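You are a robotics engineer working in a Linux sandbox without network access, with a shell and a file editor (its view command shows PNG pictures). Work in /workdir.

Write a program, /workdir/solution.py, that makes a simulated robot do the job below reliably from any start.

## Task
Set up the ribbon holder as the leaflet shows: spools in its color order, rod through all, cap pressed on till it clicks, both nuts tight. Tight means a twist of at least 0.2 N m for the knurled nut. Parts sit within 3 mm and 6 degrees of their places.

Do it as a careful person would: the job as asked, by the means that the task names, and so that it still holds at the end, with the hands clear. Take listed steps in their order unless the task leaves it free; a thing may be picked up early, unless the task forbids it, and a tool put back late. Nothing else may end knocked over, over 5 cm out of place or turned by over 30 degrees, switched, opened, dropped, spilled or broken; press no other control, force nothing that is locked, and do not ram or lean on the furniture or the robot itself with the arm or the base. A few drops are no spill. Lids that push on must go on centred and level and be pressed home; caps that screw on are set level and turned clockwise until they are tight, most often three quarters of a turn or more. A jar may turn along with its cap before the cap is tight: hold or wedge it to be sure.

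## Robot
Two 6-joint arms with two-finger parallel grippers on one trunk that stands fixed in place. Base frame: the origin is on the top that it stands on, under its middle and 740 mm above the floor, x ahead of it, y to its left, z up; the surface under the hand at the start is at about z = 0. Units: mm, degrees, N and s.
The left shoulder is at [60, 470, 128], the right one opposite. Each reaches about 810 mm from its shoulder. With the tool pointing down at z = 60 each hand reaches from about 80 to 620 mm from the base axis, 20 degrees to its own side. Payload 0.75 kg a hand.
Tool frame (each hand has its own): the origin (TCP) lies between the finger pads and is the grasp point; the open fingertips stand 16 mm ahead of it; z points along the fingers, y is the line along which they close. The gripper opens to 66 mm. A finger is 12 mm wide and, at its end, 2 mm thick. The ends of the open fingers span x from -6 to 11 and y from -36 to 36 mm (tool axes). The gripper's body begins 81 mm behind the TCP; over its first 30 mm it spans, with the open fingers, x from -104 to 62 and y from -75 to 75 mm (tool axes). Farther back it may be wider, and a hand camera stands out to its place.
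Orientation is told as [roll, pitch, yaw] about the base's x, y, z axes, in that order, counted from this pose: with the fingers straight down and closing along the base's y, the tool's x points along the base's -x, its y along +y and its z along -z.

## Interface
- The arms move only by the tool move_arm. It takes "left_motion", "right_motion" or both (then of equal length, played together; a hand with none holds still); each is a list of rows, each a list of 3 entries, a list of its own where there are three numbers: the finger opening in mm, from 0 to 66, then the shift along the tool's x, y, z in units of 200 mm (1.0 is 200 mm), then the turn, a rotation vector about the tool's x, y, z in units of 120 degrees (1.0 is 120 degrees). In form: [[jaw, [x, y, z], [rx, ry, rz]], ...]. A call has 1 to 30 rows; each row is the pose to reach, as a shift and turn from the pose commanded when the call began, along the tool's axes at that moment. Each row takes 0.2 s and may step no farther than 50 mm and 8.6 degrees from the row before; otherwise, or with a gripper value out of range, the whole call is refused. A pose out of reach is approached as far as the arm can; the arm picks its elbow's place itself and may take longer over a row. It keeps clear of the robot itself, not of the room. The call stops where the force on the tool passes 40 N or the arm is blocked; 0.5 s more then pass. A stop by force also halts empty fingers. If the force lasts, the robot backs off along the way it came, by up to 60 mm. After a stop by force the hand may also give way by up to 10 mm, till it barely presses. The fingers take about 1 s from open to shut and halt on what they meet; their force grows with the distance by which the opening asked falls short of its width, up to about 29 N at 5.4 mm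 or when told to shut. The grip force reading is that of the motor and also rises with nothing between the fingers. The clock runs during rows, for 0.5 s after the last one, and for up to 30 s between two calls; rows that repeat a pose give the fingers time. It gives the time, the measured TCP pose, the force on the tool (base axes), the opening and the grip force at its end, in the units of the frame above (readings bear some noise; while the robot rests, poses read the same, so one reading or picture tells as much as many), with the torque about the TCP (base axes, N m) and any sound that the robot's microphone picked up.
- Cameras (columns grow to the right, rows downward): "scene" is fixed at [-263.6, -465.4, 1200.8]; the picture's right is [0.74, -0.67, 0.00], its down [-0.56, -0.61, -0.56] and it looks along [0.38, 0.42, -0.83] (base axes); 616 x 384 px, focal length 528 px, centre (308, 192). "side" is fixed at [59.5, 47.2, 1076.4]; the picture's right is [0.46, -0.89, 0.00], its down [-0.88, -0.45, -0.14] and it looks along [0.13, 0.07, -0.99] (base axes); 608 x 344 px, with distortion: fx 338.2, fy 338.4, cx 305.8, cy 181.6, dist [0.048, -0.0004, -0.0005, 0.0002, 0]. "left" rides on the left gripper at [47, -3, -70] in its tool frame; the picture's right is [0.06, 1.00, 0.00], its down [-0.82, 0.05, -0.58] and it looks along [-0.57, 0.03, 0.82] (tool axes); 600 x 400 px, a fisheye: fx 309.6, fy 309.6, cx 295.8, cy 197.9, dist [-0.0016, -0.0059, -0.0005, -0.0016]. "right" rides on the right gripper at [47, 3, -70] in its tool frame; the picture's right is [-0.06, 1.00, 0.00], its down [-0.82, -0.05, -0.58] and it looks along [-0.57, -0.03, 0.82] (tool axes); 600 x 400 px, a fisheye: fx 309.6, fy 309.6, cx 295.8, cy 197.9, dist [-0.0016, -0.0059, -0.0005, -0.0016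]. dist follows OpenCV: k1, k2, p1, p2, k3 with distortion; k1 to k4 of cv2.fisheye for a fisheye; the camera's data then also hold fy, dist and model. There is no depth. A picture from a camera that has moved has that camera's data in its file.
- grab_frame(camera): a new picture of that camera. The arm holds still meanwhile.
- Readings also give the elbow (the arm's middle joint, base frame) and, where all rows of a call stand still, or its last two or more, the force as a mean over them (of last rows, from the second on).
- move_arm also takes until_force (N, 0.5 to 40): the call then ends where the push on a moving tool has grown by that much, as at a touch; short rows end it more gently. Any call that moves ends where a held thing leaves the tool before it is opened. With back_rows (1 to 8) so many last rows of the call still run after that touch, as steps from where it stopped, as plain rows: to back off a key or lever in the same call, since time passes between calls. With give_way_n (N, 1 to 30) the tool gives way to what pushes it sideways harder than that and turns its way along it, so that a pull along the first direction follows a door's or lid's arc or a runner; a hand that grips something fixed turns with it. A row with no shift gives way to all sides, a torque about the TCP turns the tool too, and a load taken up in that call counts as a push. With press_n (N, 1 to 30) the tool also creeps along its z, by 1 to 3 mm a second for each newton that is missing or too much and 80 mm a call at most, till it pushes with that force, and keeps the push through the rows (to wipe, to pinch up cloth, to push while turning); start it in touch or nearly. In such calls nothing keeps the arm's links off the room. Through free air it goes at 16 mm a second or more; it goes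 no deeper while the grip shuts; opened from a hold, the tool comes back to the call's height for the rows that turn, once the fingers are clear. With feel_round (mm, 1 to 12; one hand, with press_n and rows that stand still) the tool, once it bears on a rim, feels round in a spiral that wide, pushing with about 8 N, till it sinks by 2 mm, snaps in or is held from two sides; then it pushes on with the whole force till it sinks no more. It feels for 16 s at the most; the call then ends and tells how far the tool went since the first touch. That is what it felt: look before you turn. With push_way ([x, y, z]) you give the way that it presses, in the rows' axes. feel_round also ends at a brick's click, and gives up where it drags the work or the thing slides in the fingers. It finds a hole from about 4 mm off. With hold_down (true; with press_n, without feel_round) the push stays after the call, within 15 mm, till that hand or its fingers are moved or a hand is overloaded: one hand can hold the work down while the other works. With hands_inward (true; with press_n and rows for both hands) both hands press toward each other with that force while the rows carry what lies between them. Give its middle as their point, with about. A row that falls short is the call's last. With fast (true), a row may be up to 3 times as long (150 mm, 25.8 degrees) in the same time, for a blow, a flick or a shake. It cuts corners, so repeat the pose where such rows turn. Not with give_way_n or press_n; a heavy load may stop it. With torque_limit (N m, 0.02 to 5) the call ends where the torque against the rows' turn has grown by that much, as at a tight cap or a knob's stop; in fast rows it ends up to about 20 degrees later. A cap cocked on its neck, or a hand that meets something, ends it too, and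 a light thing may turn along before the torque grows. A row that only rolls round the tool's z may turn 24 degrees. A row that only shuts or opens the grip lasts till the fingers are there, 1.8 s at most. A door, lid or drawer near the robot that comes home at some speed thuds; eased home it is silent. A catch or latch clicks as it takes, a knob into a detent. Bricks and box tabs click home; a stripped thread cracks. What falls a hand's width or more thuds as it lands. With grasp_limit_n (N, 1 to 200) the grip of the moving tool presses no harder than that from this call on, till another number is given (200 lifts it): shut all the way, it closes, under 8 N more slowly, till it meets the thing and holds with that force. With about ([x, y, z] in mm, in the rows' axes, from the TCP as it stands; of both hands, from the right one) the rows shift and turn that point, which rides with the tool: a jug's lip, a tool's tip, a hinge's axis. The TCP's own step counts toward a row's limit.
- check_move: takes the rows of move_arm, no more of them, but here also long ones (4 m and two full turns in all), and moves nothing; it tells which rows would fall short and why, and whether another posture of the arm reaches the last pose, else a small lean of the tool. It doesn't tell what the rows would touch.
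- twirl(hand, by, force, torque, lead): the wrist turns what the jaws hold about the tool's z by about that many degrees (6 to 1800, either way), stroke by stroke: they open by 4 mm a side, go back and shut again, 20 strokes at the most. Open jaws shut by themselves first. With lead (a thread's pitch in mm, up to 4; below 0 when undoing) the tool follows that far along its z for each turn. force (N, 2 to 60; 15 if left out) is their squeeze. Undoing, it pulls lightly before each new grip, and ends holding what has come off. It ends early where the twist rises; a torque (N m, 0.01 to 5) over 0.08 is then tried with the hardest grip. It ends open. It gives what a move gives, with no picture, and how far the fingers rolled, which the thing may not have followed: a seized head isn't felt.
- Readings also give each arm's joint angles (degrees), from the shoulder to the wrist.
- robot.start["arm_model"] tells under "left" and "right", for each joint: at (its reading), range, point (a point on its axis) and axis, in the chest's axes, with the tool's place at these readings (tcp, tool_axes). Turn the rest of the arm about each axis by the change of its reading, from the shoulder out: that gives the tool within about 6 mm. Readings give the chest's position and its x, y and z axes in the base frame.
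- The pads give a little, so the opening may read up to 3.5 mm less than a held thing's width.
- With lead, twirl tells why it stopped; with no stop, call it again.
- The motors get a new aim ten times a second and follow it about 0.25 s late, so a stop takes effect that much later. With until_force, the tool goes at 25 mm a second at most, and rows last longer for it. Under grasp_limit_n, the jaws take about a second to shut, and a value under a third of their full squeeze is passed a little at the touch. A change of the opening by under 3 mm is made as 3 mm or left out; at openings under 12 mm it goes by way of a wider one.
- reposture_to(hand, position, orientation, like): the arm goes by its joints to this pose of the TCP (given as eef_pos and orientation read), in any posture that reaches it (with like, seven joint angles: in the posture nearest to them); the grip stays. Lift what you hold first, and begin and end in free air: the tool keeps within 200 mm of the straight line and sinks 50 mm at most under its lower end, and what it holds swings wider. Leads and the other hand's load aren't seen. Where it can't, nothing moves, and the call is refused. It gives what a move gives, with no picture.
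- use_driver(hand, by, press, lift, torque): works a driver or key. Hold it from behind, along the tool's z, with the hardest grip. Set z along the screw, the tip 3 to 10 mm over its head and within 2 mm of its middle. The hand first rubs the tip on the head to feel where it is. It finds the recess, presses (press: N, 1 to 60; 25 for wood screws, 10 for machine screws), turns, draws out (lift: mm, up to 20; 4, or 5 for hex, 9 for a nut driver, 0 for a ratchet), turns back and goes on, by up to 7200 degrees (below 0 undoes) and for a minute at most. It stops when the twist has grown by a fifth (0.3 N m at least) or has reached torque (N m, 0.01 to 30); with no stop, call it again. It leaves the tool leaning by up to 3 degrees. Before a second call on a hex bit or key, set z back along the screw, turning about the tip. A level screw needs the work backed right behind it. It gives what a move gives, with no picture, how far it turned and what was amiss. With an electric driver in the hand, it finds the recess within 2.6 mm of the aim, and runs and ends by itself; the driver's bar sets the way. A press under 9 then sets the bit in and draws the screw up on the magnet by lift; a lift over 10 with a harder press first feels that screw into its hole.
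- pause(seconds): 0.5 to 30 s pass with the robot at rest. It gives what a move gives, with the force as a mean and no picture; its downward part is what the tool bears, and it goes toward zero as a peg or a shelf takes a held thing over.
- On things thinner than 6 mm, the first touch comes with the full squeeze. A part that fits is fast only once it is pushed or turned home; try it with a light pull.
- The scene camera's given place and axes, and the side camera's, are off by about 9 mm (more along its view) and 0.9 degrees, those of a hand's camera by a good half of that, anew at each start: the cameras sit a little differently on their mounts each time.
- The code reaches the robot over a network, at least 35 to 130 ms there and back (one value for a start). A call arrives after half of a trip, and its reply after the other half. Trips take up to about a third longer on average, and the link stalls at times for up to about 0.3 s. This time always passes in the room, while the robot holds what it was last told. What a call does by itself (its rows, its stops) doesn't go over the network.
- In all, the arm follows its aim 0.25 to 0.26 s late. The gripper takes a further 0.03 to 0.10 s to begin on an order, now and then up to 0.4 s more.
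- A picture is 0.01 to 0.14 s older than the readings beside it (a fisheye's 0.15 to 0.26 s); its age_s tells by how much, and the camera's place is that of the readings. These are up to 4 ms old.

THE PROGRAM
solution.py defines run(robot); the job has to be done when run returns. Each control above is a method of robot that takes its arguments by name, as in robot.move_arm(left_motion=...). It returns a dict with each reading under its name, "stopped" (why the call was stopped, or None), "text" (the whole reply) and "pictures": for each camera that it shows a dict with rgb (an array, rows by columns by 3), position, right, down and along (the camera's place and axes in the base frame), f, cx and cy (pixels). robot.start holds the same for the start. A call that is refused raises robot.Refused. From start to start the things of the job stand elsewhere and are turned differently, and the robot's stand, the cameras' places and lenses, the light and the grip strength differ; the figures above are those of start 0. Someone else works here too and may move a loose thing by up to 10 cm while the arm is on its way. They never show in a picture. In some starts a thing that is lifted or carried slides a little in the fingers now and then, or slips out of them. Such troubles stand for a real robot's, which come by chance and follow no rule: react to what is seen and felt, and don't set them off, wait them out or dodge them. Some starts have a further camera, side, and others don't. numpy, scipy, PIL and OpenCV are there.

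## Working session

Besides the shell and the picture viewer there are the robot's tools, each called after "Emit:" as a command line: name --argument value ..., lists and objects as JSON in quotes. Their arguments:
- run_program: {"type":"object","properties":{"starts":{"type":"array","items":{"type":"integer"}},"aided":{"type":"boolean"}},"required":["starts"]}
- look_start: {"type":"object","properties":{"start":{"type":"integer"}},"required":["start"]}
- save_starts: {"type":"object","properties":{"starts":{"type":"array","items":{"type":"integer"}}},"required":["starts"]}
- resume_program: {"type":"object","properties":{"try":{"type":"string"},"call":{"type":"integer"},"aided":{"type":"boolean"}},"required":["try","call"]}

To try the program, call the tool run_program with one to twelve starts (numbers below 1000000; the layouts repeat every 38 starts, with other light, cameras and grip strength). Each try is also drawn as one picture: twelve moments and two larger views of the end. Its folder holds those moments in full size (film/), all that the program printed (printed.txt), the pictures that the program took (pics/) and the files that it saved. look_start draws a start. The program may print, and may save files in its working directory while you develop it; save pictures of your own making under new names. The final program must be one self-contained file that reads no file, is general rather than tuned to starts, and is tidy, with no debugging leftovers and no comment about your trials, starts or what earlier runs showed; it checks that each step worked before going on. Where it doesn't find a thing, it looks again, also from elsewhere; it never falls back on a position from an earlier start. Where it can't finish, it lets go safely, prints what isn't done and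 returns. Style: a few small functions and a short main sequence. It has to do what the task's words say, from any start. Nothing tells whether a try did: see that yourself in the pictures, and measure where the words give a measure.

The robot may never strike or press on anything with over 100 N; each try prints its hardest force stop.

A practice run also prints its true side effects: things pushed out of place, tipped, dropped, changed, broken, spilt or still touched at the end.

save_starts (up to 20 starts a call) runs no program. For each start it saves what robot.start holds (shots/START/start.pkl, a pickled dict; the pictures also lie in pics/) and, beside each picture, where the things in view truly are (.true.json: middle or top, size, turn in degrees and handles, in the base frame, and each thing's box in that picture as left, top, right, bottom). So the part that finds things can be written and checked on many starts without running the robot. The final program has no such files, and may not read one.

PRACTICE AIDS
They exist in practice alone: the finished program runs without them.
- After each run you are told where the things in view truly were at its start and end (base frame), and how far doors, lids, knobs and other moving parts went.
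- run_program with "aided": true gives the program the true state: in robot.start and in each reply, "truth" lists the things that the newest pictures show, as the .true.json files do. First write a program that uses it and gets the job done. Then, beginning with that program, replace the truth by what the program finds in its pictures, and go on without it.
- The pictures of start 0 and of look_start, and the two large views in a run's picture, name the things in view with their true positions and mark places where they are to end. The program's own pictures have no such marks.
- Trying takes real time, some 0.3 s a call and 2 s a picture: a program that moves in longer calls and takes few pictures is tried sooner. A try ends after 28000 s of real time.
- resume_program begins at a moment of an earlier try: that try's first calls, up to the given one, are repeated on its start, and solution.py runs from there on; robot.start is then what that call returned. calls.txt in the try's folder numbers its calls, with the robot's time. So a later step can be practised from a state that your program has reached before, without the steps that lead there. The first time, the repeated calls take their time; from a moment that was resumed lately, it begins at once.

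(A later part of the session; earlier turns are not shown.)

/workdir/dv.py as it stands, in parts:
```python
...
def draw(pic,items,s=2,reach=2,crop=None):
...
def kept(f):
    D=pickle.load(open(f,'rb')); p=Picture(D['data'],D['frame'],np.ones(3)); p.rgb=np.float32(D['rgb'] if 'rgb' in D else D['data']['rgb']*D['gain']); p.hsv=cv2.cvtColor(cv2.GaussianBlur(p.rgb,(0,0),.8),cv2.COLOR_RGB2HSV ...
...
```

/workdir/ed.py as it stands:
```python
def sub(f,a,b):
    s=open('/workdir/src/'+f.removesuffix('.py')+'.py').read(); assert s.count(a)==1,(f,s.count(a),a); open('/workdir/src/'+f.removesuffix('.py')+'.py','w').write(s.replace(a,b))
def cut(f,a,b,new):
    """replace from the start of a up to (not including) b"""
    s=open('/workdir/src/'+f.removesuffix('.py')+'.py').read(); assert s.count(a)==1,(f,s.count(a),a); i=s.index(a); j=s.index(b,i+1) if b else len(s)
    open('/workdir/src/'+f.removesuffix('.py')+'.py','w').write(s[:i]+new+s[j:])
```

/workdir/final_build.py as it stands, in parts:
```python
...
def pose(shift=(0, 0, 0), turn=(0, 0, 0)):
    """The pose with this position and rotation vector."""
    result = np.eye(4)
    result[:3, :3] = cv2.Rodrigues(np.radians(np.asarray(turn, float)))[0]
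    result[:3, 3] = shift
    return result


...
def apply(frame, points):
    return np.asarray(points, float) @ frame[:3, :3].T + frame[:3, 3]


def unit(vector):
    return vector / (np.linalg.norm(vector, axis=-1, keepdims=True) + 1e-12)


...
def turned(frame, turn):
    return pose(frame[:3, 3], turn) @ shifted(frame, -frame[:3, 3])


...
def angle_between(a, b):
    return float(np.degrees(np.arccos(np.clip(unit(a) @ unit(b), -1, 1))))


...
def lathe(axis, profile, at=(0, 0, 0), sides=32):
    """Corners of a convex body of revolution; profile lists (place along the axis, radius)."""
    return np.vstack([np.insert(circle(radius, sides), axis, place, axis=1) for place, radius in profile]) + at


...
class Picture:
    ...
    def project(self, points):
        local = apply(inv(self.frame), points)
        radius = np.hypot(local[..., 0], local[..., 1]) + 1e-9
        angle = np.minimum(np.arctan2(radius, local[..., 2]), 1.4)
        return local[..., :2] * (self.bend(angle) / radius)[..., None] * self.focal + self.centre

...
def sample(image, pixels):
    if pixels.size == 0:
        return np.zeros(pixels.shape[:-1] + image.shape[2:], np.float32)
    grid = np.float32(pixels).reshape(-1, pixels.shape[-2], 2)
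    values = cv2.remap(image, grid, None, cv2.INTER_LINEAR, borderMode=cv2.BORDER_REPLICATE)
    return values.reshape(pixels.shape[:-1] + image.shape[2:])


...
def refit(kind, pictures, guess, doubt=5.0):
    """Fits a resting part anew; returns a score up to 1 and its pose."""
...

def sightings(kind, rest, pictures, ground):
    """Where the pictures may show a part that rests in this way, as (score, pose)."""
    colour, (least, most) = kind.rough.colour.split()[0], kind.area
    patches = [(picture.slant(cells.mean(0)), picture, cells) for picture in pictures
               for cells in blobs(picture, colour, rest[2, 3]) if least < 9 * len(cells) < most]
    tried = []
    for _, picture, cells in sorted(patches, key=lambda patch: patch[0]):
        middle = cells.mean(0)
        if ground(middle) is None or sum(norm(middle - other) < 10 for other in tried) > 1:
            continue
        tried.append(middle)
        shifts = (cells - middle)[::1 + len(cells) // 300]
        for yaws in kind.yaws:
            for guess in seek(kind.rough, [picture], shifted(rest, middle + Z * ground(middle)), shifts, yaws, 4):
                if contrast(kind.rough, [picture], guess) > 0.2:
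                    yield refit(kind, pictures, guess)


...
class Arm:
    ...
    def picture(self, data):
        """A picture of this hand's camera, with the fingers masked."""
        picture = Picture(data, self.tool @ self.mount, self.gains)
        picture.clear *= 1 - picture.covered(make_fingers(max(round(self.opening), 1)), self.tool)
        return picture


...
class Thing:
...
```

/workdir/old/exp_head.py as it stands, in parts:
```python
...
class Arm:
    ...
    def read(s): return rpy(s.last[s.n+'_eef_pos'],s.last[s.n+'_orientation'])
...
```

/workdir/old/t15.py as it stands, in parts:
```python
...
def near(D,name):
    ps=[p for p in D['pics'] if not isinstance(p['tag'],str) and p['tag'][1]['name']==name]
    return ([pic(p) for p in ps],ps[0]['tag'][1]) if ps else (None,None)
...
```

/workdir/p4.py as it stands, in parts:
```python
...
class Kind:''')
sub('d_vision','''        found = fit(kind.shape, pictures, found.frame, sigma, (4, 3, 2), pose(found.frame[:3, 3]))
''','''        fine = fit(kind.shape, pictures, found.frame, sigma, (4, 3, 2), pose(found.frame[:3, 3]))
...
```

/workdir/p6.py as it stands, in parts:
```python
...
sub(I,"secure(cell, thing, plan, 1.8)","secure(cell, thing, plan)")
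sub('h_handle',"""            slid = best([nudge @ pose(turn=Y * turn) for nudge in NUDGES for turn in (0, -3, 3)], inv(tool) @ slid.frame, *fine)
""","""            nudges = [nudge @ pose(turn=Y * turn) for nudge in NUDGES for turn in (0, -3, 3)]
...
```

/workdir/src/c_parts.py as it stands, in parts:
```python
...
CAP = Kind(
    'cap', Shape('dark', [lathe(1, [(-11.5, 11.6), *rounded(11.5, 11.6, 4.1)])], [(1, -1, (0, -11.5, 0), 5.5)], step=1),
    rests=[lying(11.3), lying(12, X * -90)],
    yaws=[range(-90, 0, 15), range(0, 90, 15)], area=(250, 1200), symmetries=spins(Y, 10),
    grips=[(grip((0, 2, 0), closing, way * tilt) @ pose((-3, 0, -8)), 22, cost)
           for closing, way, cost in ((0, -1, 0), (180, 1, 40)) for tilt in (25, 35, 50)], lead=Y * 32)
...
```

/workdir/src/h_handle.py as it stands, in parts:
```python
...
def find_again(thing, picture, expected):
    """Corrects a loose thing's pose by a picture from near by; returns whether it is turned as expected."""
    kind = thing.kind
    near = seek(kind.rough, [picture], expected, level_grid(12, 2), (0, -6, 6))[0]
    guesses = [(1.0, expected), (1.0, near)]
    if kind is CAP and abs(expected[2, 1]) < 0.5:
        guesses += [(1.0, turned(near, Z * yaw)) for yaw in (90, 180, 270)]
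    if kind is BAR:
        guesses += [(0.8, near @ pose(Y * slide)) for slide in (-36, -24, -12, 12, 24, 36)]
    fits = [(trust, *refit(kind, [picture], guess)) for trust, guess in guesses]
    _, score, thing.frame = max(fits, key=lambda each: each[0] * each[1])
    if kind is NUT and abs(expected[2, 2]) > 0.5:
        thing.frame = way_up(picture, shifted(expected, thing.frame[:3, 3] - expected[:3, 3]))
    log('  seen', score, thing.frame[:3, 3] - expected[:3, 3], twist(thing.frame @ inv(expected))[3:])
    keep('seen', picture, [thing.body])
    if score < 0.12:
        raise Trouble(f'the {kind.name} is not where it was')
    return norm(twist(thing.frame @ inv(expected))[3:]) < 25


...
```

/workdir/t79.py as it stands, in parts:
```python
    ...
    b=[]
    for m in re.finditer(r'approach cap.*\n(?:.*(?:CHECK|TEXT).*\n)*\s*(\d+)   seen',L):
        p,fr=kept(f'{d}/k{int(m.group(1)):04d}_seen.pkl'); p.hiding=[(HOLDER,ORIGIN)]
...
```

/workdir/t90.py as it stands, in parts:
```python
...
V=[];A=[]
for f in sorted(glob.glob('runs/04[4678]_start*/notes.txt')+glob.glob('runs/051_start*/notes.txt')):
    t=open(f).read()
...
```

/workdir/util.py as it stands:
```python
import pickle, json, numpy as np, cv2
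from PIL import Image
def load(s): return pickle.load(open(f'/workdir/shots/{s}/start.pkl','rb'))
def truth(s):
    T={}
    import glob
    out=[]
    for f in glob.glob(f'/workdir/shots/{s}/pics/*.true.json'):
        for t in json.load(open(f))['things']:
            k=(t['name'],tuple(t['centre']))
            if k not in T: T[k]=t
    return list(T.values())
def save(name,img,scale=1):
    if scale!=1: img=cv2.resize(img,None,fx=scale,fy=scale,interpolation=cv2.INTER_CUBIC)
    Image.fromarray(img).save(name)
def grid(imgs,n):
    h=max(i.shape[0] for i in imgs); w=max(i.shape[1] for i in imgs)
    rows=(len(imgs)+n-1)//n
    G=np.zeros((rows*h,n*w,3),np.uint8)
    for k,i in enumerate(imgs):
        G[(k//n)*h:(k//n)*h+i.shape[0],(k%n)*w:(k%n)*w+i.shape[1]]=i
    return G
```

```bash
cd /workdir; cat > p7.py <<'E'
from ed import *
H='h_handle'
sub('d_vision',"def sightings(",'''def way_round(picture, frame):
    """The pose of a cap; it is turned end for end unless its hole shows where it should."""
    facing = unit(picture.frame[:3, 3] - frame[:3, 3]) @ frame[:3, 1]
    rings = np.array([lathe(1, [(np.sign(facing) * 11.5, radius)]) for radius in (2, 7.5)])
    middle, rim = np.median(sample(picture.hsv[..., 2], picture.project(apply(frame, rings))), axis=1)
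    log('  hole', facing, middle / rim)
    return frame @ pose(turn=X * 180) if abs(facing) > 0.35 and (middle < 0.6 * rim) == (facing > 0) else frame


def sightings(''')
sub(H,"""    if kind is CAP and abs(expected[2, 1]) < 0.5:
        guesses += [(1.0, turned(near, Z * yaw)) for yaw in (90, 180, 270)]
""","""    if kind is CAP:
        lies = [pose(near[:3, 3], Z * yaw) for yaw in range(0, 360, 20)]
        guesses += [(0.8, guess) for guess in (*lies, pose(near[:3, 3], X * 90), pose(near[:3, 3], X * -90))]
""")
sub(H,"""    log('  seen', score,""","""    if kind is CAP:
        thing.frame = refit(kind, [picture], way_round(picture, thing.frame), 2)[1]
    log('  seen', score,""")
E
python p7.py; cat > t92.py <<'E'
from dv import *
import re
L=[]
def log(*a,**k): L.append(a)
import dv; dv.log=log
rows=[];ims=[]
for f in sorted(glob.glob('runs/04[78]_start*/notes.txt')+glob.glob('runs/05[12]_start*/notes.txt')):
    lines=open(f).read().split('\n')
    for i,l in enumerate(lines):
        if ' approach cap ' in l:
            s=next((x for x in lines[i:i+4] if '  seen' in x),None)
            if not s: continue
            n=int(s.split()[0]); p,fr=kept(f.replace('notes.txt',f'k{n:04d}_seen.pkl')); t=Thing(CAP,fr[0]); L.clear()
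            try: ok=find_again(t,p,fr[0])
            except Trouble: ok=None
            h=[a for a in L if a[0]=='  hole'][0]; sc=[a for a in L if a[0]=='  seen'][0][1]
            ang=angle_between(t.frame[:3,1],fr[0][:3,1])
            rows.append((ang,h[1],h[2],sc))
            if ang>6 or h[2]<0.8:
                print(f[5:16],n,ok,round(ang),np.round([h[1],h[2],sc,t.frame[2,1]],2))
                c=p.project(fr[0][:3,3]); im=draw(p,[(CAP.shape,t.frame)],2,crop=(c[0]-70,max(0,c[1]-60),c[0]+70,max(0,c[1]-60)+120)); ims.append(cv2.resize(np.clip(im*1.6,0,255).astype(np.uint8),(210,180)))
R=np.array(rows); ok=(R[:,0]<6)&(R[:,2]>.8); print(len(R),ok.sum(),R[ok].min(0),R[ok].max(0))
save('v/a.png',grid(ims[:35],7),1)
E
timeout 560 python t92.py
```

```text
051_start71 515 False 179 [ 0.68  0.5   0.16 -0.  ]
052_start1/ 712 False 90 [0.7  1.1  0.78 1.  ]
052_start1/ 947 False 90 [0.7 1.  0.9 1. ]
052_start1/ 1184 False 90 [0.71 1.24 0.77 1.  ]
052_start1/ 1422 False 90 [0.71 0.99 0.91 1.  ]
052_start12 997 False 180 [0.68 0.58 0.26 0.  ]
052_start12 1234 False 180 [ 0.69  0.18  0.57 -0.  ]
052_start12 1473 False 179 [ 0.69  0.15  0.61 -0.  ]
052_start12 1710 False 179 [ 0.69  0.14  0.58 -0.  ]
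052_start12 1951 False 179 [ 0.68  0.25  0.55 -0.  ]
052_start12 2193 False 180 [ 0.69  0.19  0.58 -0.  ]
052_start17 692 None 88 [ 0.2   1.    0.05 -0.  ]
052_start17 847 False 180 [ 0.67  0.26  0.6  -0.  ]
052_start17 1083 False 180 [ 0.67  0.25  0.73 -0.  ]
052_start17 1318 False 179 [ 0.68  0.2   0.7  -0.  ]
052_start17 1554 False 179 [ 0.68  0.21  0.7  -0.  ]
052_start17 1791 False 180 [ 0.66  0.24  0.7  -0.  ]
052_start22 747 False 179 [0.69 0.2  0.4  0.  ]
052_start22 1053 False 180 [ 0.67  0.3   0.54 -0.  ]
052_start22 1423 False 180 [ 0.68  0.24  0.49 -0.  ]
052_start8/ 1153 True 0 [-0.71  0.09  0.26 -0.  ]
052_start8/ 1236 False 180 [ 0.71  0.14  0.22 -0.  ]
052_start8/ 1473 False 179 [ 0.71  0.15  0.57 -0.  ]
72 49 [0.   0.68 0.9  0.  ] [0.28 0.74 1.03 0.78]
```

View /workdir/v/a.png

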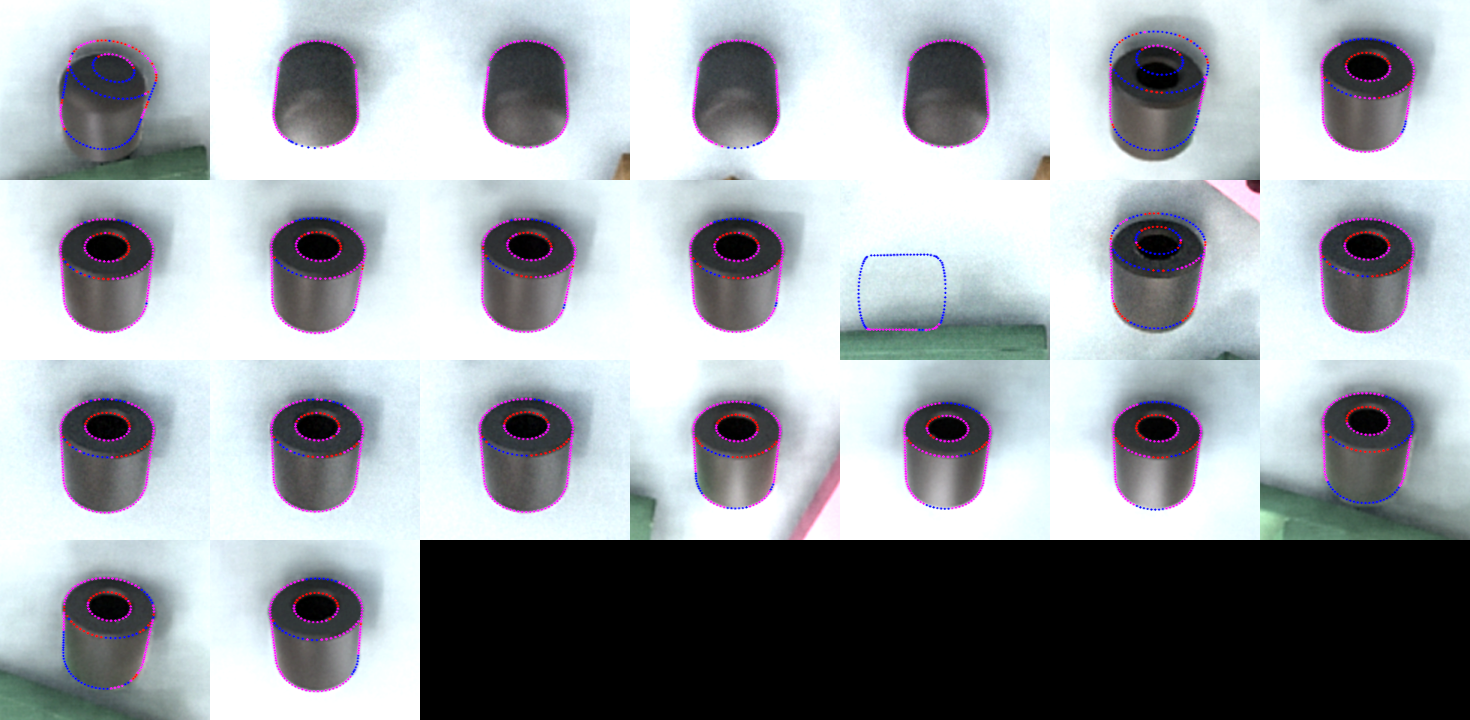

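```bash
cd /workdir && ls && wc -l src/* && diff -r old/src_051 src | head -200
```

```text
barst.py
cmp.py
ds.py
dv.py
e.py
ed.py
exp10.py
exp11.py
exp6.py
exp7.py
exp8.py
exp9.py
final.py
final_build.py
holders.pkl
mk.sh
nutst.py
o1.py
old
p1.py
p2.py
p3.py
p4.py
p5.py
p6.py
p7.py
pics
rec.py
runs
shots
show.py
sm.sh
solution.py
src
st.py
start0
sv.py
t33.py
t34.py
t35.py
t36.py
t37.py
t38.py
t39.py
t40.py
t41.py
t42.py
t43.py
t44.py
t45.py
t46.py
t47.py
t48.py
t49.py
t50.py
t51.py
t52.py
t53.py
t54.py
t55.py
t56.py
t57.py
t58.py
t59.py
t60.py
t61.py
t62.py
t63.py
t64.py
t65.py
t66.py
t67.py
t68.py
t69.py
t70.py
t71.py
t72.py
t73.py
t74.py
t75.py
t76.py
t77.py
t78.py
t79.py
t80.py
t81.py
t82.py
t83.py
t84.py
t85.py
t86.py
t87.py
t88.py
t89.py
t90.py
t91.py
t92.py
util.py
v
   67 src/a_geometry.py
  104 src/b_shapes.py
  139 src/c_parts.py
  316 src/d_vision.py
  269 src/e_arm.py
   89 src/f_calib.py
  256 src/g_cell.py
  397 src/h_handle.py
  199 src/i_steps.py
  126 src/j_main.py
 1962 total
diff -r old/src_051/c_parts.py src/c_parts.py
136c136,137
<     grips=[*((nut_grip(tilt, 6.3), 26.5, tilt * 5) for tilt in (0, 20, 40)), (TURN_OVER @ nut_grip(40, 2.6), 26.5, 200)],
---
>     grips=[*((nut_grip(tilt, 6.3), 26.5, tilt * 5) for tilt in (0, 20, 40)),
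>            (TURN_OVER @ nut_grip(40, 2.6), 26.5, 200)],
diff -r old/src_051/d_vision.py src/d_vision.py
283a284,292
> def way_round(picture, frame):
>     """The pose of a cap; it is turned end for end unless its hole shows where it should."""
>     facing = unit(picture.frame[:3, 3] - frame[:3, 3]) @ frame[:3, 1]
>     rings = np.array([lathe(1, [(np.sign(facing) * 11.5, radius)]) for radius in (2, 7.5)])
>     middle, rim = np.median(sample(picture.hsv[..., 2], picture.project(apply(frame, rings))), axis=1)
>     log('  hole', facing, middle / rim)
>     return frame @ pose(turn=X * 180) if abs(facing) > 0.35 and (middle < 0.6 * rim) == (facing > 0) else frame
> 
> 
diff -r old/src_051/h_handle.py src/h_handle.py
110,111c110,112
<     if kind is CAP and abs(expected[2, 1]) < 0.5:
<         guesses += [(1.0, turned(near, Z * yaw)) for yaw in (90, 180, 270)]
---
>     if kind is CAP:
>         lies = [pose(near[:3, 3], Z * yaw) for yaw in range(0, 360, 20)]
>         guesses += [(0.8, guess) for guess in (*lies, pose(near[:3, 3], X * 90), pose(near[:3, 3], X * -90))]
117a119,120
>     if kind is CAP:
>         thing.frame = refit(kind, [picture], way_round(picture, thing.frame), 2)[1]
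349c352,353
<             slid = best([nudge @ pose(turn=Y * turn) for nudge in NUDGES for turn in (0, -3, 3)], inv(tool) @ slid.frame, *fine)
---
>             nudges = [nudge @ pose(turn=Y * turn) for nudge in NUDGES for turn in (0, -3, 3)]
>             slid = best(nudges, inv(tool) @ slid.frame, *fine)
diff -r old/src_051/j_main.py src/j_main.py
29c29
< def secure(cell, thing, plan, play=1.3):
---
> def secure(cell, thing, plan):
43c43
<         elif kind in SPOOLS.values() and abs(miss[1]) > play and tries_left > 1:
---
>         elif kind in SPOOLS.values() and abs(miss[1]) > 1.35 and tries_left > 1:
92c92
<                 secure(cell, thing, plan, 1.8)
---
>                 secure(cell, thing, plan)
```

```bash
cd /workdir && cat t92.py && cat final.py && cat mk.sh && cat exp6.py && cat exp8.py
```

```text
from dv import *
import re
L=[]
def log(*a,**k): L.append(a)
import dv; dv.log=log
rows=[];ims=[]
for f in sorted(glob.glob('runs/04[78]_start*/notes.txt')+glob.glob('runs/05[12]_start*/notes.txt')):
    lines=open(f).read().split('\n')
    for i,l in enumerate(lines):
        if ' approach cap ' in l:
            s=next((x for x in lines[i:i+4] if '  seen' in x),None)
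            if not s: continue
            n=int(s.split()[0]); p,fr=kept(f.replace('notes.txt',f'k{n:04d}_seen.pkl')); t=Thing(CAP,fr[0]); L.clear()
            try: ok=find_again(t,p,fr[0])
            except Trouble: ok=None
            h=[a for a in L if a[0]=='  hole'][0]; sc=[a for a in L if a[0]=='  seen'][0][1]
            ang=angle_between(t.frame[:3,1],fr[0][:3,1])
            rows.append((ang,h[1],h[2],sc))
            if ang>6 or h[2]<0.8:
                print(f[5:16],n,ok,round(ang),np.round([h[1],h[2],sc,t.frame[2,1]],2))
                c=p.project(fr[0][:3,3]); im=draw(p,[(CAP.shape,t.frame)],2,crop=(c[0]-70,max(0,c[1]-60),c[0]+70,max(0,c[1]-60)+120)); ims.append(cv2.resize(np.clip(im*1.6,0,255).astype(np.uint8),(210,180)))
R=np.array(rows); ok=(R[:,0]<6)&(R[:,2]>.8); print(len(R),ok.sum(),R[ok].min(0),R[ok].max(0))
save('v/a.png',grid(ims[:35],7),1)
import glob,re,ast
src=''.join(open(f).read() for f in sorted(glob.glob('/workdir/src/*.py')))
lines=[l for l in src.split('\n') if not re.match(r'\s*(log|keep|keep_all)\(',l)]
out='\n'.join(lines)
out=re.sub(r'\n{4,}','\n\n\n',out)
ast.parse(out)
open('/workdir/final_build.py','w').write(out)
print(len(lines),'lines; long:',[(i+1,len(l)) for i,l in enumerate(out.split('\n')) if len(l)>120])
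#!/bin/bash
cd /workdir; cat src/*.py rec.py $1 > solution.py
if [ -n "$2" ]; then echo "_BLOB='$(base64 -w0 $2)'" >> solution.py; fi
python -c "import solution"
_MOVES=[]; _LAST=None
_run,_install,_get_ready,_steps=run,install,get_ready,steps
_ORDER=[]; _N=[0]
def get_ready(cell):
    if not _BLOB: _ORDER[:]=_get_ready(cell); checkpoint(cell,order=list(_ORDER),step=0)
    return list(_ORDER)
def install(cell,kind,seat,action):
    _N[0]+=1
    if _N[0]<=len(cell.seated): return
    if _LAST is not None and len(cell.seated)>=_LAST: raise Trouble('enough')
    _install(cell,kind,seat,action); checkpoint(cell,order=list(_ORDER),step=len(cell.seated))
def run(robot):
    global Cell
    robot=Recorder(robot); log('go')
    if _BLOB:
        cell,extra=restore(robot); _ORDER[:]=extra['order']; Cell=lambda r:cell
    try: _run(robot)
    except Exception as e: log(traceback.format_exc()); print('CRASHED',repr(e))
_MOVES=[]; _LAST=None
_run,_install,_get_ready,_steps=run,install,get_ready,steps
_ORDER=[]; _N=[0]
def get_ready(cell):
    if not _BLOB: _ORDER[:]=_get_ready(cell); checkpoint(cell,order=list(_ORDER),step=0)
    return list(_ORDER)
def install(cell,kind,seat,action):
    _N[0]+=1
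    if _N[0]<=len(cell.seated): return
    if _LAST is not None and len(cell.seated)>=_LAST: raise Trouble('enough')
    _install(cell,kind,seat,action); checkpoint(cell,order=list(_ORDER),step=len(cell.seated))
def run(robot):
    global Cell
    robot=Recorder(robot); log('go')
    if _BLOB:
        cell,extra=restore(robot); _ORDER[:]=extra['order']; Cell=lambda r:cell
    try: _run(robot)
    except Exception as e: log(traceback.format_exc()); print('CRASHED',repr(e))
_RNG=np.random.default_rng()
_TODO={str(_RNG.choice(list(SPOOLS)))+' spool','guide bar','nut','cap','rod'}
_fetch=fetch; _travel=Cell.travel; _IN=[False]
def fetch(cell,thing,seat):
    _IN[0]=True
    try: return _fetch(cell,thing,seat)
    finally: _IN[0]=False
def _dropping(cell,arm,goal):
    if not(_IN[0] and arm.thing and arm.thing.kind.name in _TODO): return _travel(cell,arm,goal)
    name=arm.thing.kind.name; _TODO.discard(name); cell.make_room(arm)
    route=arm.route(cell.way(arm,goal)); k=max(2,int(len(route)*_RNG.uniform(0.15,0.7)))
    arm.drive(route[:k],learn=False); arm.thing=None; log('FORCED DROP',name,twist(arm.tool))
    arm.jaw=float(min(OPEN,arm.opening+8)); arm.drive(route[k-1:k+2],learn=False); arm.set_jaw(0)
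    raise Trouble('forced drop')
Cell.travel=_dropping
_install2=install
def install(cell,kind,seat,action):
    try: _install2(cell,kind,seat,action)
    except Trouble as t:
        log('FAILED',kind.name,t); print('FAILED',kind.name,t); free_hands(cell)
        if kind is not NUT: cell.seated.append(Thing(kind,seat))
```

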